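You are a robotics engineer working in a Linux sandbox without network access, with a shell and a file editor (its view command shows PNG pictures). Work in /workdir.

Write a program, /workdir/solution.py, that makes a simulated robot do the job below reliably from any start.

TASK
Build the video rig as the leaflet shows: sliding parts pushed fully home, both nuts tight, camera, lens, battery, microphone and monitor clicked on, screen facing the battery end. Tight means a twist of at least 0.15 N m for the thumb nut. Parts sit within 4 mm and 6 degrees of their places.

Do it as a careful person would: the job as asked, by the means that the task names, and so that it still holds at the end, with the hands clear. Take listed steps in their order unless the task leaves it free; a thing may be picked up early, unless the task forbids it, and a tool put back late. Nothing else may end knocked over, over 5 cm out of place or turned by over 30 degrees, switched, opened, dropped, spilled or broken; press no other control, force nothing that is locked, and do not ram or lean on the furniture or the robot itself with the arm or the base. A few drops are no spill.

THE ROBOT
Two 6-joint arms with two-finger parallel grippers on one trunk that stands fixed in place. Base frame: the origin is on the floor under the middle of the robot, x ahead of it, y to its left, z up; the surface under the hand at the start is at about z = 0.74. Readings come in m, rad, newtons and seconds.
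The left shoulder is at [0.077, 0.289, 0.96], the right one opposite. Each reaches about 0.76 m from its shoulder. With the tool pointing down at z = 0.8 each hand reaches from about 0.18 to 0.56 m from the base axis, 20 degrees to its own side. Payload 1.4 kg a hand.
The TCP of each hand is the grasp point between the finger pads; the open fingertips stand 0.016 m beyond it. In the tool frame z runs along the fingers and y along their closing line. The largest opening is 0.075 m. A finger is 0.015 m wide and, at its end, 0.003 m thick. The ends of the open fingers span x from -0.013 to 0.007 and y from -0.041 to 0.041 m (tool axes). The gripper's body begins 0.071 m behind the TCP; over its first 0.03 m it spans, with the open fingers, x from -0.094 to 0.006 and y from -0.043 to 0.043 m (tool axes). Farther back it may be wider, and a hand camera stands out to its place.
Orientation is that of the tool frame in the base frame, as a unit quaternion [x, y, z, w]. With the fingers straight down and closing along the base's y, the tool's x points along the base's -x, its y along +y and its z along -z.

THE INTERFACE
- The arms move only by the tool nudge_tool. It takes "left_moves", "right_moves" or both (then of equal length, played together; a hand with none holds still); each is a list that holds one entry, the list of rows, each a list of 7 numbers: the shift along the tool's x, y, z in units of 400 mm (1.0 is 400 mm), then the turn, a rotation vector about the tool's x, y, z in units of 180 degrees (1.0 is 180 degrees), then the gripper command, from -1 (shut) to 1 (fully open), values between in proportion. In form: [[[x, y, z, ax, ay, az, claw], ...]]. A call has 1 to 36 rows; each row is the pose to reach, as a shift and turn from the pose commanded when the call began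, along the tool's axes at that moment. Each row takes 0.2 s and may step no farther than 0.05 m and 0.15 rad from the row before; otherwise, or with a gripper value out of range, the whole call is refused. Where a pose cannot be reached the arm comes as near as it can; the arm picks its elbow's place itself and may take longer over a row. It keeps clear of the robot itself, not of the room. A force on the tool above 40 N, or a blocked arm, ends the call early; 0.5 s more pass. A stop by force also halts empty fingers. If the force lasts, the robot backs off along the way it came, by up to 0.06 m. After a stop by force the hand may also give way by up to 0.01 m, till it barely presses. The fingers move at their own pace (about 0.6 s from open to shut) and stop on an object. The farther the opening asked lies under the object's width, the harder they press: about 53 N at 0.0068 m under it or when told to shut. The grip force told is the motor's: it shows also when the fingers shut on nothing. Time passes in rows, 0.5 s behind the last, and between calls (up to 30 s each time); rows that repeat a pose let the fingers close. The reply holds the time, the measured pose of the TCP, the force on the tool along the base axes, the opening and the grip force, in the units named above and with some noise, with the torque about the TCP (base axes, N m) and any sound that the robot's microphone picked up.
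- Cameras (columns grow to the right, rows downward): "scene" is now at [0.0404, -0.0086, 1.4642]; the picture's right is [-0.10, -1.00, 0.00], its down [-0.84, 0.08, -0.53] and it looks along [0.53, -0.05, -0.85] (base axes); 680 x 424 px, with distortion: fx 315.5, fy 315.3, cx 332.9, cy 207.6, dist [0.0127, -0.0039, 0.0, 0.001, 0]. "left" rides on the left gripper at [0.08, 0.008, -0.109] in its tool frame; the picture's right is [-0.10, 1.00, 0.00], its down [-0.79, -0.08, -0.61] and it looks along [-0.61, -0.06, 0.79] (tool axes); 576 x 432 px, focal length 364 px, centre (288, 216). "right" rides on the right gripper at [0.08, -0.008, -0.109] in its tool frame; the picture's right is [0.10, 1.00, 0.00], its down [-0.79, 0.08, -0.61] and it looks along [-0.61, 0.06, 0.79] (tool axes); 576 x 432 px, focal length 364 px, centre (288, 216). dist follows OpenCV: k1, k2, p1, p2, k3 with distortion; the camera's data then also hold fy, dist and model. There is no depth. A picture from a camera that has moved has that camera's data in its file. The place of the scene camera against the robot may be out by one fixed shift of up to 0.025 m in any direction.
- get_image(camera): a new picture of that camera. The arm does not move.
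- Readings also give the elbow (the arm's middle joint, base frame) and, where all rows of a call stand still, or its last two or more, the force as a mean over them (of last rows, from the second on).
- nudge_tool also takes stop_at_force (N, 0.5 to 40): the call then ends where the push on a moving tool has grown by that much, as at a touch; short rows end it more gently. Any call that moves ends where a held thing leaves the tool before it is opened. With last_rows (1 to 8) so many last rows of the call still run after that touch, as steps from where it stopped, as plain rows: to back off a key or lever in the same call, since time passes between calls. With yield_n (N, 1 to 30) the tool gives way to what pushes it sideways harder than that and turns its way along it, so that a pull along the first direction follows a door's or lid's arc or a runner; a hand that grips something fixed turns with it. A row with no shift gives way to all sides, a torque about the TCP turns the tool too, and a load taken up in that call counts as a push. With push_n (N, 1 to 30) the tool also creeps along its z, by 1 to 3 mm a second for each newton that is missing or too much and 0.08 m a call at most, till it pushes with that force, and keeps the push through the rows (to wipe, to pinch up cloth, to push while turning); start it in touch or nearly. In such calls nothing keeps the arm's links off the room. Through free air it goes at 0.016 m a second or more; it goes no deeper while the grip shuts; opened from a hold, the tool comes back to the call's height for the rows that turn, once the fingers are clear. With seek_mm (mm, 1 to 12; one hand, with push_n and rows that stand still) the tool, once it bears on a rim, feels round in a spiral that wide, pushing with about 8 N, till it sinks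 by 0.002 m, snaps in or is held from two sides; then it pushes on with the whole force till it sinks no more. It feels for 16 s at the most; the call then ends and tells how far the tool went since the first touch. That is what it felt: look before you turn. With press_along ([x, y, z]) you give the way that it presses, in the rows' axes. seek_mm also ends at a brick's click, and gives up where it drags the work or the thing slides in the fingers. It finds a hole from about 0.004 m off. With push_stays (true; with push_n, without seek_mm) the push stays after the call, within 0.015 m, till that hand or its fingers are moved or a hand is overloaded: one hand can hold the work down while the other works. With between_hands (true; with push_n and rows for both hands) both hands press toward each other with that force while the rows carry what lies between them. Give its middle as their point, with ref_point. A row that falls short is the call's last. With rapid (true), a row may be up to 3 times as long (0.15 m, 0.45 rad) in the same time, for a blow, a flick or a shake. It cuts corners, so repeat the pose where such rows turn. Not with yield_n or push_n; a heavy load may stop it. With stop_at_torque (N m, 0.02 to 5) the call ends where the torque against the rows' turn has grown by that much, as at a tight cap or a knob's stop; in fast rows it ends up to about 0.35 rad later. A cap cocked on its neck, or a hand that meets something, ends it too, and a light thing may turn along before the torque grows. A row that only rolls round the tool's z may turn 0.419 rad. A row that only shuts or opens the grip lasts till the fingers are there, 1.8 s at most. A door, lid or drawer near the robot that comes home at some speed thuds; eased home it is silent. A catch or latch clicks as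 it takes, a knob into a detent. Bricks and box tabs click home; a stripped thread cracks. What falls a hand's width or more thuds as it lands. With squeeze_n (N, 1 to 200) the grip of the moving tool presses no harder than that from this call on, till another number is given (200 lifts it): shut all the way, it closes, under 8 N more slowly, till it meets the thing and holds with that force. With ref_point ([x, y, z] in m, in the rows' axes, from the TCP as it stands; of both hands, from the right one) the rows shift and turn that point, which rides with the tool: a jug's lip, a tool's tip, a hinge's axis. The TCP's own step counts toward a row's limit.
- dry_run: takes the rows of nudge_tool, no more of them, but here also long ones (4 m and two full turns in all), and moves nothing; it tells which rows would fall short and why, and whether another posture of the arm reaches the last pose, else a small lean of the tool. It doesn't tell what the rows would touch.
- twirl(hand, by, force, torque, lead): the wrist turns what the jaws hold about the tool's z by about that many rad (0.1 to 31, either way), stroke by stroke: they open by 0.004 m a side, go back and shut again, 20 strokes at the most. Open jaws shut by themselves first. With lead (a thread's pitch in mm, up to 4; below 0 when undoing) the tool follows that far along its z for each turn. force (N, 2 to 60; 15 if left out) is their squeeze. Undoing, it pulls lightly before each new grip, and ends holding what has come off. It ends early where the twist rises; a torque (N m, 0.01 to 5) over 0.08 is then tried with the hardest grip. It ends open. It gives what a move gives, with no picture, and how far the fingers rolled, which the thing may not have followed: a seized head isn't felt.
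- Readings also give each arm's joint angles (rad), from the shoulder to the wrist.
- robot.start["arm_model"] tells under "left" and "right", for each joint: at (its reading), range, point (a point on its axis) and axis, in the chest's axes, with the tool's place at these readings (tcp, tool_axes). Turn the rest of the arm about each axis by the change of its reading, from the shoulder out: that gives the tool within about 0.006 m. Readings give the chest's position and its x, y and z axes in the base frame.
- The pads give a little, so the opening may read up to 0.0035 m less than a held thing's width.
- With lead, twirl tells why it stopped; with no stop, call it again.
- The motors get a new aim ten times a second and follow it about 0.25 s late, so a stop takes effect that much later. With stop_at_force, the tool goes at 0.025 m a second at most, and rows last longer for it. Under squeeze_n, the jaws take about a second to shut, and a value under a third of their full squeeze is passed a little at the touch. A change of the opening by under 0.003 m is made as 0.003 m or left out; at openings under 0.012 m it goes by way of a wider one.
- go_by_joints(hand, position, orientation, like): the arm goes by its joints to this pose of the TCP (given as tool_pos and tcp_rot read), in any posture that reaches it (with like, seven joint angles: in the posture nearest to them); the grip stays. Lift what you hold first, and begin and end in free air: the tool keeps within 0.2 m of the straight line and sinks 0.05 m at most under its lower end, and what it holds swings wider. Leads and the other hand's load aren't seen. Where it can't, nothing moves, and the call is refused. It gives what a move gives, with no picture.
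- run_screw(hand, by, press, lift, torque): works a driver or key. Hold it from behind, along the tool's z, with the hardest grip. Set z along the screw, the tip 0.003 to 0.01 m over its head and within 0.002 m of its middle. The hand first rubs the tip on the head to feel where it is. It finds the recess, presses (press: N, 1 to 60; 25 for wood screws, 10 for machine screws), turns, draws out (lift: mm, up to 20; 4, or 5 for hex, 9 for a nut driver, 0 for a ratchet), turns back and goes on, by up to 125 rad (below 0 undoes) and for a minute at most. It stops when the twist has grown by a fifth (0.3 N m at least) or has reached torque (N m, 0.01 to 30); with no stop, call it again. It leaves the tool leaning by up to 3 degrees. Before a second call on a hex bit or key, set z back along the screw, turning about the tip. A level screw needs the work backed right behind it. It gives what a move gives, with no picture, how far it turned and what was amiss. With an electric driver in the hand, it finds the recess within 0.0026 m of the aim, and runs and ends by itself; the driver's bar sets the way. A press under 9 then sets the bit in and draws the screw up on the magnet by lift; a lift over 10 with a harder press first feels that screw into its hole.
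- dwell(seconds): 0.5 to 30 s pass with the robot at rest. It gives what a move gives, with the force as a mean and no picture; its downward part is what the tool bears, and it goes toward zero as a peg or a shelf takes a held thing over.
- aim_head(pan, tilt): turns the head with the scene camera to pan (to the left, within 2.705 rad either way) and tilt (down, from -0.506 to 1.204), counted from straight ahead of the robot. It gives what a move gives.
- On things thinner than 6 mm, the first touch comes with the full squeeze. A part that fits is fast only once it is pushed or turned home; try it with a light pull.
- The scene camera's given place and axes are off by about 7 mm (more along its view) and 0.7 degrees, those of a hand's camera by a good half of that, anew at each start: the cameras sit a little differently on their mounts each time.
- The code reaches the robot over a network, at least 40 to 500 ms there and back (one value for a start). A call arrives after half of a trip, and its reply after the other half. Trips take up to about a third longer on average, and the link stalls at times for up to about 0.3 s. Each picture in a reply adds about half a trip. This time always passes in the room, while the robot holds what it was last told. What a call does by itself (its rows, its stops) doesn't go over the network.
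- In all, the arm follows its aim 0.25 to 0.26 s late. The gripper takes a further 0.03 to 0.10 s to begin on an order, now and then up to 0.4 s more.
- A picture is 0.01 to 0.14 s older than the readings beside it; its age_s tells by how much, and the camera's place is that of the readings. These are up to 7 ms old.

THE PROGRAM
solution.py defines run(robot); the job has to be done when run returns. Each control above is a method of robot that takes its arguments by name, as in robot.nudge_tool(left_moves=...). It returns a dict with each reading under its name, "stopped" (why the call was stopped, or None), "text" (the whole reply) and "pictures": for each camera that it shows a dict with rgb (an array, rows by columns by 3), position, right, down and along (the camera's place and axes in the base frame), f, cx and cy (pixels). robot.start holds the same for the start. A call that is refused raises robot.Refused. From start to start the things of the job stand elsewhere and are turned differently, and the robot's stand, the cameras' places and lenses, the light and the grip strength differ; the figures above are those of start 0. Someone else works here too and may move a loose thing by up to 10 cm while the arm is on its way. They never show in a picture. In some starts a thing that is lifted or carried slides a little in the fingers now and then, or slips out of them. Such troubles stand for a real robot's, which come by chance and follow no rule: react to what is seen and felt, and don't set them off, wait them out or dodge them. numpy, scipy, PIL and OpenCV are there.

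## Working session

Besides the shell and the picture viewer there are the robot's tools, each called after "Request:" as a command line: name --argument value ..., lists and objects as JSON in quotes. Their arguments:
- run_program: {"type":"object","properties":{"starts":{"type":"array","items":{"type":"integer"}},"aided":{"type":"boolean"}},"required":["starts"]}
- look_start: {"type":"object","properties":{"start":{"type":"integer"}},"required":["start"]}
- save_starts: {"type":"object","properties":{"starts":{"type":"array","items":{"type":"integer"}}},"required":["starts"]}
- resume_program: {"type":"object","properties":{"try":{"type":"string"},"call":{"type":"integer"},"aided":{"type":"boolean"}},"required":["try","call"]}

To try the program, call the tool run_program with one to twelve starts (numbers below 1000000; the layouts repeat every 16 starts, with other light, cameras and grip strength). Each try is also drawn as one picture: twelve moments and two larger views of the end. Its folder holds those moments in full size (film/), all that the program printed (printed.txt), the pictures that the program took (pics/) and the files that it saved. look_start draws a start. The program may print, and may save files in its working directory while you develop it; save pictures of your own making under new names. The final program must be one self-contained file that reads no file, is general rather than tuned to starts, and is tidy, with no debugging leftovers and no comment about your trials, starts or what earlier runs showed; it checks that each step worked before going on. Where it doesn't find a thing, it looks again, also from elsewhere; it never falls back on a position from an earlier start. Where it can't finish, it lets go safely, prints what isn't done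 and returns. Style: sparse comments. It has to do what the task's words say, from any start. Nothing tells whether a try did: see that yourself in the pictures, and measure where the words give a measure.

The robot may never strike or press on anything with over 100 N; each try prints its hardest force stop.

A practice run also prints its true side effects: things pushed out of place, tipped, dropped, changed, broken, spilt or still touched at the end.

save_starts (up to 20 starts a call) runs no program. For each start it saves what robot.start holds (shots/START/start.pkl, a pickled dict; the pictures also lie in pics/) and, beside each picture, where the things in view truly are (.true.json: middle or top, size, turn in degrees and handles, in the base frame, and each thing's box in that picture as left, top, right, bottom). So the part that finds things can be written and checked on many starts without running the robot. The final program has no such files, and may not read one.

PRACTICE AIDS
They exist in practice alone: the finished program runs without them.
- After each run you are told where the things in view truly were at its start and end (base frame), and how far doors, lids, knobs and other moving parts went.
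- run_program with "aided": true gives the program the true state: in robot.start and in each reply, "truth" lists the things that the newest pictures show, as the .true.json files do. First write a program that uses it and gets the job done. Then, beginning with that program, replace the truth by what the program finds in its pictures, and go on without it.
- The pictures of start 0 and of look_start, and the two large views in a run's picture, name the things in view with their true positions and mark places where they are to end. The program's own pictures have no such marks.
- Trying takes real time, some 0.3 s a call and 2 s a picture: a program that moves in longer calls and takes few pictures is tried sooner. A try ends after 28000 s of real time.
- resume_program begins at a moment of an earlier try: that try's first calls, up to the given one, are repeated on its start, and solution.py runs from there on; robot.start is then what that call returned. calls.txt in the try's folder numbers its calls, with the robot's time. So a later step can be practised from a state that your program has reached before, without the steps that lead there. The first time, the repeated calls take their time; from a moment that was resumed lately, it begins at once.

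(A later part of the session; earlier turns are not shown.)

```bash
cd /workdir; wc -l dev/*.py; ls runs | tail -20
```

```text
## ctx 6: rod looked thin (mirrors table) -> swell nuisance in Fit. Entry: go by POSITION to contact first (force feed-forward drifts sideways in free air), then 2 N + 8 mm stir: captures 4-5 mm. seek_mm drifts 15 mm: don't use. Flex ~0.5 mm/N horizontally.
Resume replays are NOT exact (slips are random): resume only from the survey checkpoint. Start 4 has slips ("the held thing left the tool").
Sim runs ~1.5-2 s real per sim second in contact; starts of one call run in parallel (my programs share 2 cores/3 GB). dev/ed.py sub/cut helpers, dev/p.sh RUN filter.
   193 dev/arm.py
   126 dev/build.py
    27 dev/colstat.py
    27 dev/crops.py
    49 dev/data.py
   142 dev/detect.py
    24 dev/dettest.py
     4 dev/ed.py
    69 dev/explore.py
    57 dev/geom.py
   133 dev/grasps.py
    79 dev/hand.py
    16 dev/handview.py
    44 dev/harness.py
   127 dev/job.py
   159 dev/kin.py
    37 dev/kinfit.py
    12 dev/kinfit0.py
    48 dev/models.py
    16 dev/mont.py
   163 dev/motion.py
    30 dev/pickviews.py
   149 dev/plan.py
    29 dev/plantest.py
    35 dev/sdata.py
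    49 dev/shapes.py
   125 dev/skills.py
    61 dev/space.py
    21 dev/topview.py
   375 dev/vision.py
   253 dev/world.py
  2679 total
018_start4
019_start4
020_start4
021_start4
022_start4
023_start4
024_start4
025_start4
026_start4
027_start4
028_start4
029_start4
030_start4
031_start1
031_start10
031_start14
031_start5
031_start6
031_start7
031_start9
```

```bash
cd /workdir/dev; cat kin.py shapes.py models.py hand.py space.py
```

```text
import numpy as np
from scipy.spatial.transform import Rotation as Rot

PI = np.pi
LOG = []


def dbg(*a):
    print(*a, file=LOG[0] if LOG else None, flush=True)


SHOTS = []


def shot(view, bodies):
    if SHOTS: SHOTS[0](view, bodies)


X, Y, Z = np.eye(3)


def rx(a):
    c, s = np.cos(a), np.sin(a)
    return np.array([[1, 0, 0], [0, c, -s], [0, s, c]])


def ry(a):
    c, s = np.cos(a), np.sin(a)
    return np.array([[c, 0, s], [0, 1, 0], [-s, 0, c]])


def rz(a):
    c, s = np.cos(a), np.sin(a)
    return np.array([[c, -s, 0], [s, c, 0], [0, 0, 1]])


def rexp(v):
    a = np.sqrt(v[0] ** 2 + v[1] ** 2 + v[2] ** 2)
    if a < 1e-12:
        return np.eye(3)
    K = np.array([[0, -v[2], v[1]], [v[2], 0, -v[0]], [-v[1], v[0], 0]]) / a
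    return np.eye(3) + np.sin(a) * K + (1 - np.cos(a)) * K @ K


def rlog(R):
    v = np.array([R[2, 1] - R[1, 2], R[0, 2] - R[2, 0], R[1, 0] - R[0, 1]]) / 2
    s, c = np.linalg.norm(v), (np.trace(R) - 1) / 2
    if c < -0.9:
        return Rot.from_matrix(R).as_rotvec()
    return v if s < 1e-9 else v / s * np.arctan2(s, c)


def pose(R=None, p=None):
    M = np.eye(4)
    if R is not None:
        M[:3, :3] = R
    if p is not None:
        M[:3, 3] = p
    return M


def shift(x=0., y=0., z=0.):
    return pose(None, (x, y, z))


def inv(M):
    return pose(M[:3, :3].T, -M[:3, :3].T @ M[:3, 3])


def apply(M, pts):
    return np.asarray(pts) @ M[:3, :3].T + M[:3, 3]


def unit(v):
    v = np.asarray(v, float)
    return v / np.linalg.norm(v)


def wrap(a):
    return (a + PI) % (2 * PI) - PI


DOWN = np.diag([-1., 1, -1])
SIDE = {'left': 1, 'right': -1}
UPPER, FORE, FORE_BEND, WRIST = 0.264, 0.25224, 0.24017, 0.0741
HAND = np.array([0.044, 0, 0.1662])
Q_MIN = np.array([-2.58, -1.535, 0.035, -1.535, 0.035, -2.059])
Q_MAX = np.array([3.01, 2.059, 3.054, 1.535, 3.106, 2.059])


def root(side):
    return np.array([0.06, 0.3 * SIDE[side], 0.96])


def chain(side, q):
    s = SIDE[side]
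    R1 = rz(-s * q[0])
    p2 = root(side) + 0.02 * R1[:, 0]
    p3 = p2 + R1 @ ry(q[1])[:, 2] * UPPER
    p4 = p3 + R1 @ ry(q[1] + q[2] - FORE_BEND)[:, 2] * FORE
    R4 = R1 @ ry(q[1] + q[2] + q[3])
    p5 = p4 + R4[:, 2] * WRIST
    R6 = R4 @ rx(-s * (q[4] - PI / 2)) @ rz(-s * q[5])
    points = np.array([root(side), p2, p3, p4, p5, p5])
    axes = np.array([-s * Z, R1[:, 1], R1[:, 1], R1[:, 1], -s * R4[:, 0], -s * R6[:, 2]])
    return pose(R6, p5 + R6 @ HAND), points, axes


def fk(side, q):
    return chain(side, q)[0]


def jacobian(side, q, point=None):
    M, points, axes = chain(side, q)
    return np.hstack([np.cross(axes, (M[:3, 3] if point is None else point) - points), axes]).T


def ik_all(side, M):
    """Joint angles for a stack of tool poses; NaN where the wrist is out of reach."""
    s, R = SIDE[side], M[..., :3, :3]
    w = M[..., :3, 3] - R @ HAND - root(side)
    az = np.arctan2(w[..., 1], w[..., 0])
    c, n = np.cos(az)[..., None], np.sin(az)[..., None]
    out, across, up = c * R[..., 0, :] + n * R[..., 1, :], c * R[..., 1, :] - n * R[..., 0, :], R[..., 2, :]
    pitch = np.arctan2(out[..., 2], up[..., 2]) % (2 * PI)
    first = np.cos(pitch)[..., None] * out - np.sin(pitch)[..., None] * up
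    yaw, roll = -np.arcsin(np.clip(across[..., 2], -1, 1)), np.arctan2(-first[..., 1], first[..., 0])
    r = np.hypot(w[..., 0], w[..., 1]) - 0.02 - WRIST * np.sin(pitch)
    h = w[..., 2] - WRIST * np.cos(pitch)
    c = (r * r + h * h - UPPER ** 2 - FORE ** 2) / (2 * UPPER * FORE)
    bend = np.arccos(np.where(np.abs(c) < 1, c, np.nan))
    q2 = np.arctan2(r, h) - np.arctan2(FORE * np.sin(bend), UPPER + FORE * c)
    q3 = bend + FORE_BEND
    return np.stack([-s * az, q2, q3, wrap(pitch - q2 - q3), PI / 2 - s * yaw, -s * roll], -1)


def slack(q):
    """How far the joints are from their limits and the elbow from being straight."""
    room = np.minimum(np.minimum(q - Q_MIN, Q_MAX - q).min(-1), (q[..., 2] - FORE_BEND - 0.2) / 2)
    return np.nan_to_num(room, nan=-1.0)


def ik(side, M, margin=0.0):
    q = ik_all(side, M)
    return q if slack(q) > margin else None


def between(A, B, t):
    return pose(A[:3, :3] @ rexp(t * rlog(A[:3, :3].T @ B[:3, :3])), A[:3, 3] + t * (B[:3, 3] - A[:3, 3]))


def gap(A, B):
    return np.linalg.norm(A[:3, 3] - B[:3, 3]), np.linalg.norm(rlog(A[:3, :3].T @ B[:3, :3]))


def line(A, B, step=0.01, turn=0.06):
    d, a = gap(A, B)
    n = int(max(d / step, a / turn)) + 1
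    return [between(A, B, (i + 1) / n) for i in range(n)]
import numpy as np
from kin import *

CLASSES = ('table', 'dark', 'light', 'red', 'orange', 'yellow', 'wood', 'blue', 'screen', 'other', 'unseen')
# Each paint's colour when lit from above, and the classes that its pixels may fall in.
COLOURS = {
    'table': ((150, 185, 150), 'table'), 'black': ((66, 68, 66), 'dark'), 'dark': ((95, 98, 95), 'dark'),
    'grey': ((115, 118, 115), 'dark'), 'hole': ((25, 27, 25), 'dark'), 'glass': ((55, 80, 80), 'dark'),
    'steel': ((170, 178, 172), 'dark light'), 'white': ((245, 250, 246), 'light'),
    'brass': ((215, 195, 75), 'yellow wood orange'), 'yellow': ((250, 238, 78), 'yellow'),
    'red': ((225, 68, 50), 'red'), 'dark red': ((100, 20, 14), 'red orange dark'),
    'orange': ((255, 162, 88), 'orange'), 'blue': ((85, 135, 205), 'blue'), 'wood': ((212, 188, 128), 'wood'),
    'screen': ((145, 192, 215), 'screen light'), 'tint': ((80, 95, 75), 'dark wood other'),
    'open': ((200, 240, 200), ' '.join(CLASSES))}
PAINT = list(COLOURS)
RGB = np.array([COLOURS[c][0] for c in PAINT], float)
AGREES = np.array([[k in COLOURS[c][1].split() for k in CLASSES] for c in PAINT], np.float32)
AGREES[:, -1] = 0.6


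def box(x, y, z, colour, round=0.0):
    return dict(span=np.array([x, y, z], float).T / 1000, axis=-1, colour=colour, round=round / 1000, flat=0)


def cyl(axis, along, centre, dia, colour, round=0.0):
    spans = [(c - dia / 2, c + dia / 2) for c in centre]
    spans.insert(axis, along)
    return dict(box(*spans, colour, round), axis=axis)


def decal(axis, level, facing, centre, size, colour):
    along = sorted((level, level + 0.1 * facing))
    if np.isscalar(size):
        return dict(cyl(axis, along, centre, size, colour), flat=facing * (axis + 1))
    spans = [(c - s / 2, c + s / 2) for c, s in zip(centre, size)]
    spans.insert(axis, along)
    return dict(box(*spans, colour), flat=facing * (axis + 1))


def pm(a):
    return -a, a


def rod_holes(x, facing, z, colour='hole'):
    return [decal(0, x, facing, (y, z), 15.5, colour) for y in (-30, 30)]


def at(solids, x=0, y=0, z=0):
    return [dict(s, span=s['span'] + np.array([x, y, z]) / 1000) for s in solids]
from shapes import *

SHAPES = {
    'base': [box(pm(82.5), pm(65), (0, 13.5), 'dark', 3), box((-77.5, 63.5), pm(43), (13.5, 46), 'black'),
             cyl(2, (46, 53.5), (-57.5, 0), 5.8, 'steel', 0.8), cyl(2, (46, 53.5), (-7.5, 0), 5.8, 'steel', 0.8),
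             box((37.7, 48.3), pm(14.3), (46, 58), 'brass', 1.5), *rod_holes(-77.5, -1, 31.1)],
    'rod': [cyl(0, pm(100), (0, 0), 15, 'steel', 1)],
    'focus': [box(pm(12.4), pm(43), (-13, 13.4), 'red'), box(pm(12.2), (-56.4, -43.7), (-2, 42), 'red'),
              cyl(1, (-59.6, -56.4), (0, 22.2), 46, 'white'), cyl(1, (-72, -59.6), (0, 22.2), 35, 'black', 1.5),
              cyl(0, pm(4), (-37.3, 44.3), 24.5, 'black'),
              *rod_holes(-12.4, -1, 0, 'dark red'), *rod_holes(12.4, 1, 0, 'dark red')],
    'matte': [box(pm(16), pm(43), (-13, 16.5), 'black'), box((-24, 4), pm(52), (16.5, 96), 'dark'),
              box((4, 16), pm(48), (16.5, 96), 'dark'), decal(2, 96, 1, (8.6, 0), (9, 82.5), 'hole'),
              decal(0, 16, 1, (0, 55), 38.5, 'open'), decal(0, -24, -1, (0, 56.2), (99, 75), 'black'),
              *rod_holes(-16, -1, 0), *rod_holes(16, 1, 0)],
    'filter': [box(pm(3.5), pm(40), (0, 79), 'blue'), box(pm(3.6), pm(16), (79, 101), 'blue', 1.2),
               decal(0, 3.5, 1, (0, 39.5), (64, 62), 'tint'), decal(0, -3.5, -1, (0, 39.5), (64, 62), 'tint')],
    'plate': [box((-48, 86), pm(22), (0, 8.7), 'white'), box((-86, -48), pm(22), (0, 8.7), 'yellow'),
              box((-78, -58), pm(4.1), (8.7, 17.5), 'yellow', 1), box((62, 74), pm(6), (8.7, 17.5), 'black', 1),
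              decal(2, 8.7, 1, (-25, 0), 7.3, 'hole'), decal(2, 8.7, 1, (25, 0), 7.3, 'hole')],
    'camera': [box(pm(45), pm(29), (0, 9.6), 'black'), box(pm(45), pm(29), (9.6, 70), 'grey', 3),
               cyl(2, (70, 87.5), (-25, 0), 5.7, 'steel', 0.5), cyl(2, (70, 87.5), (25, 0), 5.7, 'steel', 0.5),
               decal(0, -45, -1, (0, 40), 50, 'white'), decal(0, -45.1, -1, (0, 40), 22.5, 'grey'),
               decal(2, 0, -1, (-25, 0), 6.6, 'hole'), decal(2, 0, -1, (25, 0), 6.6, 'hole')],
    'lens': [cyl(0, (-73, -68), (0, 0), 47.5, 'black'), cyl(0, (-68, -64.5), (0, 0), 48, 'white'),
             cyl(0, (-64.5, 0), (0, 0), 48.4, 'black', 3), cyl(0, (0, 10), (0, 0), 21.5, 'steel', 1),
             decal(0, -73, -1, (0, 0), 40, 'glass')],
    'battery': [box(pm(16), pm(28), (0, 60), 'orange', 2.5), decal(1, 28, 1, (0, 41.4), (19.5, 23.3), 'black'),
                decal(1, -28, -1, (0, 41.4), (19.5, 23.3), 'black'), decal(2, 0, -1, (0, 0), (11, 29), 'dark red')],
    'nut': [cyl(2, (5, 16), (0, 0), 22, 'red'), cyl(2, (0, 5), (0, 0), 14, 'dark red'),
            decal(2, 16, 1, (0, 0), 6.1, 'hole')],
    'mic': [box(pm(15), pm(15), (0, 14), 'dark', 1.5), box(pm(8), pm(5.5), (14, 28), 'dark'),
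            cyl(0, (-3.2, 42.3), (0, 36.3), 19.8, 'steel'), cyl(0, (-60.7, -3.2), (0, 36.3), 28.8, 'yellow', 3),
            decal(2, 0, -1, (0, 0), (20.7, 8.7), 'hole')],
    'monitor': [box(pm(15), pm(15), (0, 14), 'dark', 1.5), box(pm(8), pm(42), (14, 68), 'dark', 1.5),
                decal(0, 8, 1, (0, 41), (76, 46), 'screen'), decal(2, 0, -1, (0, 0), (12.6, 12.6), 'hole')],
    'rod rest': [box(pm(60), pm(45), (0, 11.6), 'wood'),
                 *(box((x - 6, x + 6), (y - 2, y + 2), (11.6, 16.6), 'wood') for x in pm(45) for y in pm(15) + pm(35))],
    'lens rest': [box(pm(30), pm(30), (0, 4), 'wood'), box(pm(30), (17, 23), (4, 13), 'wood'),
                  box(pm(30), (-23, -17), (4, 13), 'wood')],
    'filter rest': [box(pm(25), pm(35), (0, 4.3), 'wood'), box((4.3, 14), pm(35), (4.3, 29.7), 'wood'),
                    box((-14, -4.3), pm(35), (4.3, 29.7), 'wood')],
}
# What lies on each rest to begin with, and where on it, in mm.
CRADLED = {'rod rest': [('rod', (0, 25, 19.1)), ('rod', (0, -25, 19.1))], 'lens rest': [('lens', (35.5, 0, 30))],
           'filter rest': [('filter', (0, 0, 4.4))]}
for rest, parts in CRADLED.items():
    SHAPES['full ' + rest] = sum((at(SHAPES[name], *place) for name, place in parts), SHAPES[rest])
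import numpy as np
import cv2
from scipy.spatial import ConvexHull
from vision import *

# Outline of the left hand's shut fingers in mm: x, y, z and the way each corner moves as they open.
CORNERS = np.array([
    (7.58, 2.27, 8.28, 1), (7.67, 6.39, -15.29, 1), (7.84, 22.05, -53.17, 1), (-1.53, -0.13, 16.55, 1),
    (-16.22, -0.26, 1.15, 1), (-42.79, 1.46, -28.58, 1), (7.53, -2.14, 8.26, -1), (7.68, -6.22, -15.25, -1),
    (8.29, -22.96, -56.73, -1), (-1.54, 0.07, 16.56, -1), (-16.21, 0.11, 1.15, -1), (-48.52, -2.1, -34.7, -1),
    (8.1, -30, -65.93, 1), (8.26, -2, -65.95, 1), (8.92, -3.98, -64.58, -1), (8.91, -20.98, -64.65, -1)])
LINES = np.array([(1, 0), (2, 1), (6, 7), (7, 8), (14, 15), (3, 4), (4, 5), (10, 9), (11, 10), (12, 13)])
FINGER_TIP = [(7.7, 0, 12), (7.7, 2, 12), (-1.5, 0, 16.5), (-1.5, 2, 16.5),
              (7.7, 0, -15.3), (7.7, 6.4, -15.3), (-31, 0.5, -15.3), (-31, 6, -15.3)]
FINGER_ROOT = FINGER_TIP[4:] + [(8.3, 23, -55), (8.5, 23.5, -66), (8.5, 2, -66), (-60, 23, -55), (-80, 2, -66),
                                (-80, 23, -66)]


def corners(x, y, z):
    return [(a, b, c) for a in x for b in y for c in z]


def hand_blocks(side, width):
    """Convex pieces of the hand that its own camera sees, in the tool frame."""
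    half = width * 500
    pieces = [(np.array(p) + (0, half, 0)) * (1, s, 1) for p in (FINGER_TIP, FINGER_ROOT) for s in (1, -1)]
    pieces += [corners((-20, 8.5), (half - 35, half + 24), (-80, -65.5)), corners((-90, 0), pm(48), (-100, -76))]
    return [np.array(p) * (1, SIDE[side], 1) / 1000 for p in pieces]


def hand_depth(picture, side, width, mount):
    """Depth of the hand's own parts at each pixel."""
    h, w = picture['rgb'].shape[:2]
    f, c = picture['f'], np.array([picture['cx'] - 0.5, picture['cy'] - 0.5])
    depth = np.full((h, w), np.inf, np.float32)
    for piece in hand_blocks(side, width):
        P = apply(inv(mount), piece)
        mask = np.zeros((h, w), np.uint8)
        cv2.fillConvexPoly(mask, cv2.convexHull(np.rint(P[:, :2] / P[:, 2:] * f + c).astype(np.int32)), 1)
        v, u = np.nonzero(mask)
        planes = np.unique(ConvexHull(P).equations.round(7), axis=0)
        planes = planes[planes[:, 3] > 0]
        slope = np.column_stack([(u - c[0]) / f, (v - c[1]) / f, np.ones(len(u))]) @ planes[:, :3].T
        t = np.minimum((planes[:, 3] / np.maximum(-slope, 1e-3)).max(1), P[:, 2].max())
        depth[v, u] = np.minimum(depth[v, u], t)
    return cv2.erode(np.minimum(depth, 9), np.ones((7, 7), np.uint8))


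def finger_edges(view, side, width, M, reach):
    Q = (CORNERS[:, :3] / 1000 + np.outer(CORNERS[:, 3] * width / 2, Y)) * (1, SIDE[side], 1)
    group = np.repeat(np.arange(10 if width > 0.03 else 5), 22)
    a, b = Q[LINES[group, 0]], Q[LINES[group, 1]]
    p = a + (b - a) * np.resize(np.linspace(0.08, 0.92, 22), len(group))[:, None]
    t = (b - a) / np.linalg.norm(b - a, axis=1, keepdims=True) * SIDE[side]
    colour = np.array([np.tile(c, (len(p), 1)) for c in (RGB[0] * view.gain, (60., 60, 60))])
    e = Profiles()
    e.measure(view, M, p, t, group, reach, colour, group % 5 == 4, np.zeros(len(p)))
    return e


def find_mount(side, shots, nominal):
    """The camera's true pose in the tool frame, from pictures of the fingers at known openings."""
    M = guess = inv(nominal)
    for step in (0.0007, 0.00025):
        grid = np.stack(np.meshgrid(*[np.arange(-20, 21) * step] * 3), -1).reshape(-1, 3).astype(np.float32)
        score = 0
        for view, width in shots:
            e = finger_edges(view, side, width, M, 44)
            idx = np.clip((grid @ e.offsets(M)[1][:, :3].T.astype(np.float32) * 2 + 88.5).astype(np.int16), 0, 176)
            score = score + e.table(2.5)[np.arange(e.n), idx].sum(1)
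        M = moved(M, np.r_[grid[score.argmax()], 0, 0, 0])
    prior = adjoint(M).T @ np.linalg.inv(spread(0.005, 0.003)) @ adjoint(M)
    for sigma in (3, 2, 1.5, 1, 1, 1):
        H, b = prior.copy(), -prior @ twist_between(guess, M)
        for view, width in shots:
            r, w, J, _ = finger_edges(view, side, width, M, 8).match(M, sigma)
            H, b = H + J.T @ (w[:, None] * J), b + J.T @ (w * r)
        M = moved(M, np.linalg.solve(H, b))
    return inv(M)
import functools
from hand import *

# Sections of a finger in mm: z, back edge, front edge, thickness.
FINGER = np.array([(16, -3, 0, 3), (8, -10.5, 7.7, 3.3), (0, -18, 7.7, 4), (-15, -31, 7.7, 6.5), (-34, -50, 8, 14),
                   (-48, -94, 8, 20), (-66, -94, 8.5, 24)])


@functools.cache
def hand_shape(side, opening):
    """Balls (x, y, z, radius) over the hand's surface, for an opening in mm."""
    balls = []
    for z in (16, 12, 8, 3, -3, -9, -15, -24, -34, -41, -48, -57, -66):
        back, front, thick = (np.interp(-z, -FINGER[:, 0], FINGER[:, k]) for k in (1, 2, 3))
        for x in np.linspace(back, front, int((front - back) / (5 if z > -20 else 14)) + 2):
            balls += [(x, s * (opening / 2 + t), z, 0) for s in (1, -1) for t in (0, thick)]
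    balls += [(x, y, -80, 13) for x in np.linspace(-81, -5, 5) for y in np.linspace(-36, 36, 5)]
    balls += [(-44, 0, z, 33) for z in (-110, -135, -160, -185)] + [(x, 0, -122, 14) for x in (0, 20, 40, 60)]
    balls += [(x, 6 * SIDE[side] + y, z, 14) for x, z in ((78, -131), (96, -115), (92, -135), (82, -114))
              for y in (-12, 12)]
    return np.array(balls) / 1000


def link_balls(side, q):
    p = chain(side, q)[1]
    t = np.linspace(0, 1, 7)[:, None]
    return np.column_stack([np.vstack([p[2] + t * (p[3] - p[2]), p[3] + t[3::3] * (p[4] - p[3])]), np.full(9, 0.042)])


def placed(M, balls):
    return np.column_stack([apply(M, balls[:, :3]), balls[:, 3]])


def skin_balls(model, M):
    return np.column_stack([apply(M, model.skin), np.zeros(len(model.skin))])


def stand_distance(balls):
    """To the robot's own slab, shoulders and pole, with the margin that it keeps from them."""
    x, y, z, r = balls.T
    slab = np.linalg.norm(np.maximum([x - 0.149, np.abs(y) - 0.46, np.abs(z - 0.824) - 0.017], 0), axis=0) - 0.009
    shoulders = np.maximum(np.hypot(x - 0.06, np.abs(y) - 0.3) - np.where(z > 0.92, 0.057, 0.037), z - 1.01)
    return (np.minimum(np.minimum(slab, shoulders), np.maximum(x - 0.09, np.abs(y) - 0.08)) - r).min()


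def leaflet_distance(balls, foot):
    x, y, z = ((balls[:, :3] - foot[:3, 3]) @ foot[:3, :3]).T
    return (np.maximum(np.maximum(0.4 * z - 0.92 * x, np.abs(y) - 0.23), z - 0.3) - balls[:, 3]).min()


def table_distance(balls):
    return (balls[:, 2] - balls[:, 3]).min() - TABLE


def body_distance(balls, bodies, enough=0.03):
    for model, M in bodies:
        p = (balls[:, :3] - M[:3, 3]) @ M[:3, :3]
        near = (np.abs(p - model.centre) - model.size / 2).max(1) - balls[:, 3] < enough
        if near.any():
            enough = min(enough, (model.distance(p[near]) - balls[near, 3]).min())
    return enough
```

```bash
cd /workdir/dev; cat arm.py motion.py
```

```text
from space import *

STIFFNESS = np.array([80., 80, 80, 40, 10, 10])
FRICTION = np.array([4, 12, 8, 8, 7, 7]) / 1000
SHAKE = np.array([12, 22, -20, 20, 18, 18]) / 1000
FULL = 0.075
# An arm differs from its readings by six joint offsets, three shares of the droop and a shift as a whole.
USUAL_ERRORS = np.array([0, -8, 0, 0, 0, 0, 1, 0, 0, 0, 0, 0]) / 1000
ERROR_SPREAD = np.array([6, 9, 7, 50, 35, 40, 0.6, 0.8, 1, 15, 10, 8]) / 1000


class Trouble(Exception):
    pass


class Missing(Trouble):
    """A thing is not where it was thought to be, and has to be looked for."""

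    def __init__(self, thing):
        super().__init__(f'the {thing.name} is not where it was')
        thing.astray = True


def picture_pose(picture):
    axes = np.array([picture[k] for k in ('right', 'down', 'along')]).T
    return pose(Rot.from_matrix(axes).as_matrix(), picture['position'])


def droop(q):
    """Rough gravity moments at the shoulder, elbow and wrist."""
    wrist = 1.6 * np.sin(q[..., 1] + q[..., 2] + q[..., 3])
    elbow = wrist + 4.8 * np.sin(q[..., 1] + q[..., 2] - FORE_BEND)
    return np.stack([elbow + 7.6 * np.sin(q[..., 1]), elbow, wrist], -1)


class Arm:
    """One arm. Poses and joint angles are the true ones, as far as the calibration knows them."""

    def __init__(self, robot, side):
        self.robot, self.side = robot, side
        self.errors = USUAL_ERRORS
        self.bias, self.opening, self.load, self.held, self.blocks = np.zeros(6), FULL, None, None, {}
        self.note(robot.start)
        self.aim, self.goal, self.in_step, self.parked = fk(side, self.read), self.tool, False, False
        picture = robot.start['pictures'][side]
        self.mount = inv(self.aim) @ picture_pose(picture)
        J = self.sensitivity(self.read, self.aim[:3, 3])[:3] / [[0.002], [0.005], [0.002]]
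        # Whatever the joints' errors, the fingertips read within some millimetres of their true place.
        self.tip_firmness = J.T @ J

    def note(self, reply):
        s, self.reply = self.side, reply
        q = np.delete(reply[s + '_joint angles'], 2)
        J = jacobian(s, q)[:3]
        self.read = q + J.T @ np.linalg.solve(J @ J.T + 0.02 * np.eye(3), reply[s + '_tool_pos'] - fk(s, q)[:3, 3])
        self.width, self.force = reply[s + '_gripper_width'], np.array(reply[s + '_wrist_force'])

    def error_at(self, q):
        e = np.broadcast_to(self.errors[:6], q.shape).copy()
        e[..., 1:4] += self.errors[6:9] * droop(q)
        return e

    def sensitivity(self, read, point):
        """How a point of the tool shifts and turns with the errors."""
        J = jacobian(self.side, read + self.error_at(read), point - self.errors[9:])
        return np.hstack([J, J[:, 1:4] * droop(read), np.eye(6)[:, :3]])

    def at(self, q):
        return shift(*self.errors[9:]) @ fk(self.side, q)

    @property
    def q(self):
        return self.read + self.error_at(self.read)

    @property
    def tool(self):
        return self.at(self.q)

    M = tool

    def solve(self, M):
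        """True joint angles for tool poses, and how much slack they leave."""
        q = ik_all(self.side, shift(*-self.errors[9:]) @ np.asarray(M))
        return q, np.minimum(slack(q - self.error_at(q)), slack(q) + 0.05)

    def send(self, poses, **options):
        rows = []
        for M in poses:
            twist = twist_between(self.aim, M)
            rows.append([*(twist[:3] / 0.4).tolist(), *(twist[3:] / PI).tolist(), float(2 * self.opening / FULL - 1)])
        self.note(self.robot.nudge_tool(**{self.side + '_moves': [rows]}, **options))
        self.aim = poses[-1]
        [dbg('TEXT', l.split('arm can:')[-1].replace('(1 is at the shoulder)', '')[:110]) for l in self.reply['text'].split('\n') if l and not l.startswith(('left_', 'right_', 'chest', 'head', 'clock', 'stop')) and 'joints allow' not in l]
        if self.reply['stopped'] or 'push_n' in options:
            self.lose_step()
        return self.reply['stopped']

    def lose_step(self):
        self.aim, self.goal, self.last, self.in_step = fk(self.side, self.read), self.tool, self.q, False

    def get_in_step(self):
        """Makes the robot's commanded pose known again. Needs free air."""
        if not self.in_step:
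            self.aim = fk(self.side, np.clip(self.read, Q_MIN + 0.01, Q_MAX - 0.01))
            self.note(self.robot.go_by_joints(hand=self.side, position=self.aim[:3, 3].tolist(),
                                              orientation=Rot.from_matrix(self.aim[:3, :3]).as_quat().tolist()))
            self.in_step = True

    def yield_to(self, q, force, point):
        """Joint offsets with which the soft arm exerts this force at this point of the tool."""
        return jacobian(self.side, q, apply(fk(self.side, q), point))[:3].T @ force / STIFFNESS

    def play(self, qs, **options):
        """Commands these joint angles, a row each, with the load's weight made up for."""
        poses, self.last = [self.aim], qs[-1]
        for q in qs:
            aim = q - self.error_at(q) + self.bias
            if self.load:
                weight, centre = self.load
                aim = aim + self.yield_to(q, weight * Z, centre)
            poses += line(poses[-1], fk(self.side, np.clip(aim, Q_MIN + 0.002, Q_MAX - 0.002)), 0.048, 0.145)
        poses = poses[1:]
        while poses:
            n = next((i for i, M in enumerate(poses) if i == 36 or gap(self.aim, M)[1] > 2.7), len(poses))
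            if self.send(poses[:n], **options):
                raise Trouble(f'the {self.side} arm {self.reply["stopped"]}')
            poses = poses[n:]

    def path_to(self, M, step):
        q, room = self.solve([self.goal] + line(self.goal, M, step, 4 * step + 0.02))
        if room[1:].min() < -0.02:
            raise Trouble(f'the {self.side} arm cannot reach')
        q[0] = np.where(np.isnan(q[0]), q[1], q[0])
        return q[1:] + FRICTION * np.tanh(np.diff(q, axis=0) / 0.002), q[-1]

    def shaken(self, q):
        """Rows that shake the joints' friction out around q."""
        return [q + SHAKE * (-0.72) ** i for i in range(7)] + [q]

    def slide(self, M, step=0.015, shake=False, **options):
        qs, q = self.path_to(M, step)
        self.goal = M
        self.play([*qs, *(self.shaken(q) if shake else [])], **options)

    def settle(self, M, within=0.0015, tries=3, point=np.zeros(3)):
        """Goes straight to M and corrects until the point of the tool reads within so much of its place."""
        self.slide(M, shake=True)
        q = self.solve(M)[0]
        for _ in range(tries):
            if np.linalg.norm(apply(self.tool, point) - apply(M, point)) < within:
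                break
            self.bias = np.clip(self.bias + 0.6 * (q - self.q), -0.04, 0.04)
            self.play(self.shaken(q))

    def lean(self, M, force, point, rows=4, wiggle=0.0, stir=()):
        """Aims at M and adds a force at a point of the tool. It may shake the joints, and stir through other poses."""
        q, room = self.solve(M)
        if room < -0.05:
            raise Trouble(f'the {self.side} arm cannot reach')
        end = q + self.yield_to(q, force, point)
        qs = [*np.linspace(self.last, end, rows + 1)[1:], *(end + np.nan_to_num(self.solve(S)[0] - q) for S in stir)]
        self.goal = M
        self.play([p + wiggle * SHAKE * (-1) ** i for i, p in enumerate(qs + [end])] + [end] if wiggle else qs)

    def grip(self, opening, **options):
        self.opening = float(np.clip(opening, 0, FULL))
        self.send([self.aim], **options)

    def picture(self):
        return self.robot.get_image(camera=self.side)['pictures'][self.side]

    def view(self):
        return HandView(self, self.picture(), self.read, self.width)


class HandView(View):
    """A view whose pose follows the arm's calibration."""

    def __init__(self, arm, picture, read, width):
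        key = round(width / 0.002)
        if key not in arm.blocks:
            arm.blocks[key] = hand_depth(picture, arm.side, key * 0.002, arm.mount)
        super().__init__(picture, arm.blocks[key])
        self.arm, self.read, self.errors = arm, read, None
        self.up = self.pose[2, :3]

    @property
    def pose(self):
        if self.errors is not self.arm.errors:
            self.errors = self.arm.errors
            self.known = self.arm.at(self.read + self.arm.error_at(self.read)) @ self.arm.mount
            self.up = self.known[2, :3]
        return self.known
import itertools
from world import *

SURVEY = np.array([(0.35, -0.14, 2.03, 1.3, 1.21, 0.48), (0.72, 0.67, 0.83, 1.43, 1.98, -1.57),
                   (0.12, -0.06, 1.78, 1.27, 2.0, -1.41), (0.1, 0.58, 0.89, 1.38, 1.6, -1.7),
                   (-0.64, 0.37, 1.39, 1.28, 1.58, -1.69), (-0.89, 0.37, 1.39, 1.28, 1.58, -1.69),
                   (-0.35, 0.58, 0.89, 1.38, 1.54, 1.7), (-0.11, 0.37, 1.39, 1.28, 1.56, 1.69)])
PARK = np.array([-0.9, -0.1, 1.7, 1.4, PI / 2, 0])
RAISE = np.array([0, -1, 0.2, 0.3, 0, 0])


def bezier(points, t):
    points = np.repeat(np.array(points)[:, None], len(t), 1)
    while len(points) > 1:
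        points = points[:-1] + t[:, None] * np.diff(points, axis=0)
    return points[0]


def paced(arm, points):
    """Joint angles along a curve, a row apart, easing in and out."""
    qs = bezier(points, np.linspace(0, 1, 25))
    tips = np.array([arm.at(q)[:3, 3] for q in qs])
    rows = np.maximum(np.linalg.norm(np.diff(tips, axis=0), axis=1) / 0.03, np.abs(np.diff(qs, axis=0)).max(1) / 0.1)
    rows = np.r_[0, np.cumsum(rows + 1e-9)]
    t = np.linspace(0, 1, int(rows[-1]) + 3)[1:]
    t -= 0.6 * np.sin(2 * PI * t) / (2 * PI)
    return bezier(points, np.interp(t * rows[-1], rows, np.linspace(0, 1, 25)))


class Mover(World):
    """Moves the arms through free air, and looks around."""

    def clearance(self, arm, q, bodies, opening=None, load=None, table=True):
        """How far the arm and its load, given as balls in the tool frame, stay from everything."""
        M = arm.at(q)
        balls = hand_shape(arm.side, round(1000 * (opening or (arm.width if arm.held else max(arm.width, arm.opening)))))
        balls = np.vstack([placed(M, balls), placed(shift(*arm.errors[9:]), link_balls(arm.side, q))] +
                          ([] if load is None else [placed(M, load)]))
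        return min(table_distance(balls) if table else 1, stand_distance(balls), leaflet_distance(balls, self.leaflet),
                   body_distance(balls, bodies))

    def route(self, arm, start, end):
        bodies = self.bodies(arm.held)
        load = skin_balls(arm.held.model, arm.held.offset)[::2] if arm.held else None
        ends = [(arm.at(q)[:3, 3], self.clearance(arm, q, bodies, load=load)) for q in (start, end)]
        lifts = sorted(itertools.product((0, 0.12, 0.25, 0.45, 0.7), repeat=2), key=lambda h: sum(h) + max(h))
        best, most = None, -0.012
        for k in range(150):
            vias = np.array([start, end]) + np.outer(lifts[k % 25], RAISE)
            vias += RNG.normal(size=(2, 6)) * 0.06 * (k // 25)
            vias = np.clip(vias, Q_MIN + 0.1, np.maximum(Q_MAX - 0.1, [start, end]))
            qs, worst = paced(arm, [start, vias[0], vias[0], vias[1], vias[1], end]), 0
            for q in RNG.permutation(qs):
                tip = arm.at(q)[:3, 3]
                wanted = min(0.025, *(room - 0.003 + 0.15 * np.linalg.norm(tip - p) for p, room in ends))
                worst = min(worst, self.clearance(arm, q, bodies, load=load) - wanted)
                if worst <= most:
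                    break
            if worst == 0:
                return qs
            if worst > most:
                best, most = qs, worst
        if best is None:
            raise Trouble(f'no free way for the {arm.side} arm')
        return best

    def move(self, arm, q, shake=False):
        arm.get_in_step()
        arm.bias = np.zeros(6)
        arm.play([*self.route(arm, arm.q, q), *(arm.shaken(q) if shake else [])])
        arm.goal, arm.parked = arm.at(q), False

    def park(self, arm):
        if not arm.parked:
            self.move(arm, PARK + arm.error_at(PARK))
            arm.parked = True

    def travel(self, arm, M, shake=False):
        q, room = arm.solve(M)
        if room < -0.02:
            raise Trouble(f'the {arm.side} arm cannot reach')
        self.park(self.arms[1 - self.arms.index(arm)])
        self.move(arm, q, shake)

    def sweep(self, arm, poses):
        """Pictures from high above the table, with the readings that belong to them."""
        self.park(self.arms[1 - self.arms.index(arm)])
        shots = []
        for q in poses:
            self.move(arm, q + arm.error_at(q))
            shots.append((arm.picture(), arm.read, arm.width))
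            arm.opening = 0
        return shots

    def look_from(self, arm, poses):
        arm.opening = 0
        return [HandView(arm, *shot) for shot in self.sweep(arm, poses)]

    def look_everywhere(self):
        poses = SURVEY + RNG.uniform(-1, 1, SURVEY.shape) * [0.2, 0.05, 0.05, 0.1, 0.2, 0.25]
        return [view for arm in self.arms for view in self.look_from(arm, poses)]

    def look_around(self, centre, count=3):
        """Views that between them show the table around a point more than once."""
        points = np.r_[centre[:2], TABLE + 0.02] + RNG.normal(size=(150, 3)) * [0.08, 0.08, 0]
        options, seen, chosen = [], np.zeros(len(points)), []
        for arm in self.arms:
            for q in RNG.uniform((-1, -0.3, 0.8, 1.1, 1.2, -1.8), (1.1, 0.8, 2.2, 1.43, 1.95, 1.8), (500, 6)):
                T = arm.at(q + arm.error_at(q))
                P = apply(inv(T @ arm.mount), points)
                if T[2, 3] > TABLE + 0.15 and P[:, 2].min() > 0.05:
                    uv = arm.bare.project(P)
                    shown = arm.bare.inside(uv, 25) & (arm.bare.block_depth(uv) > 1)
                    options.append((arm, q, shown / np.maximum(np.linalg.norm(P, axis=1), 0.33)))
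        while options and len(chosen) < count:
            arm, q, shown = options.pop(np.argmax([o[2] @ 0.7 ** seen - 40 * sum(
                np.abs(o[1] - q).max() < 0.6 or o[0] is not arm for arm, q in chosen) for o in options]))
            if self.clearance(arm, q + arm.error_at(q), self.bodies()) > 0.028:
                chosen.append((arm, q))
                seen += shown
        return [view for arm, q in chosen for view in self.look_from(arm, [q])]

    def search(self, thing):
        """Finds a thing that has left its place, and whatever else has moved around there."""
        views, centre, old = [], thing.centre, thing.carrier
        for attempt in range(4):
            thing.carrier = old
            views += self.look_everywhere() if attempt % 2 else self.look_around(centre)
            thing.carrier = None
            others = [(t, t.carrier) for t in self.things if t.lying and self.gone(t, views)]
            for other, _ in others:
                other.carrier = None
            for other, spot in others:
                dbg('  also moved', other.name)
                if not self.find(other, views, True):
                    other.carrier = spot
            if self.find(thing, views, True):
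                dbg('  found', thing.name, thing.centre * 1000, 'was', centre * 1000, thing.M[2, :3])
                return candidates.cache_clear()
        thing.carrier = old
        raise Trouble(f'the {thing.name} is nowhere to be seen')

    def survey(self):
        views = []
        for arm in self.arms:
            shots = self.sweep(arm, SURVEY)
            first = [(self.robot.start['pictures'][arm.side], None, self.robot.start[arm.side + '_gripper_width'])]
            arm.mount = find_mount(arm.side, [(View(p), width) for p, _, width in first + shots[:2]], arm.mount)
            views += [HandView(arm, *shot) for shot in shots]
            arm.bare = views[-1]
        rough = self.calibrate(views)
        self.things = [Thing(name) for name in KINDS]
        found = self.take_stock(views)
        self.spots = [spot for spot in self.spots if spot not in rough]
        adjust(self.arms, self.spots)
        for _ in range(2):
            if not found:
                views += self.look_everywhere()
                found = self.take_stock(views)
        self.map_table(views)
        candidates.cache_clear()
        if not found:
            raise Trouble('not found: ' + ', '.join(t.name for t in self.things if not t.carrier))
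```

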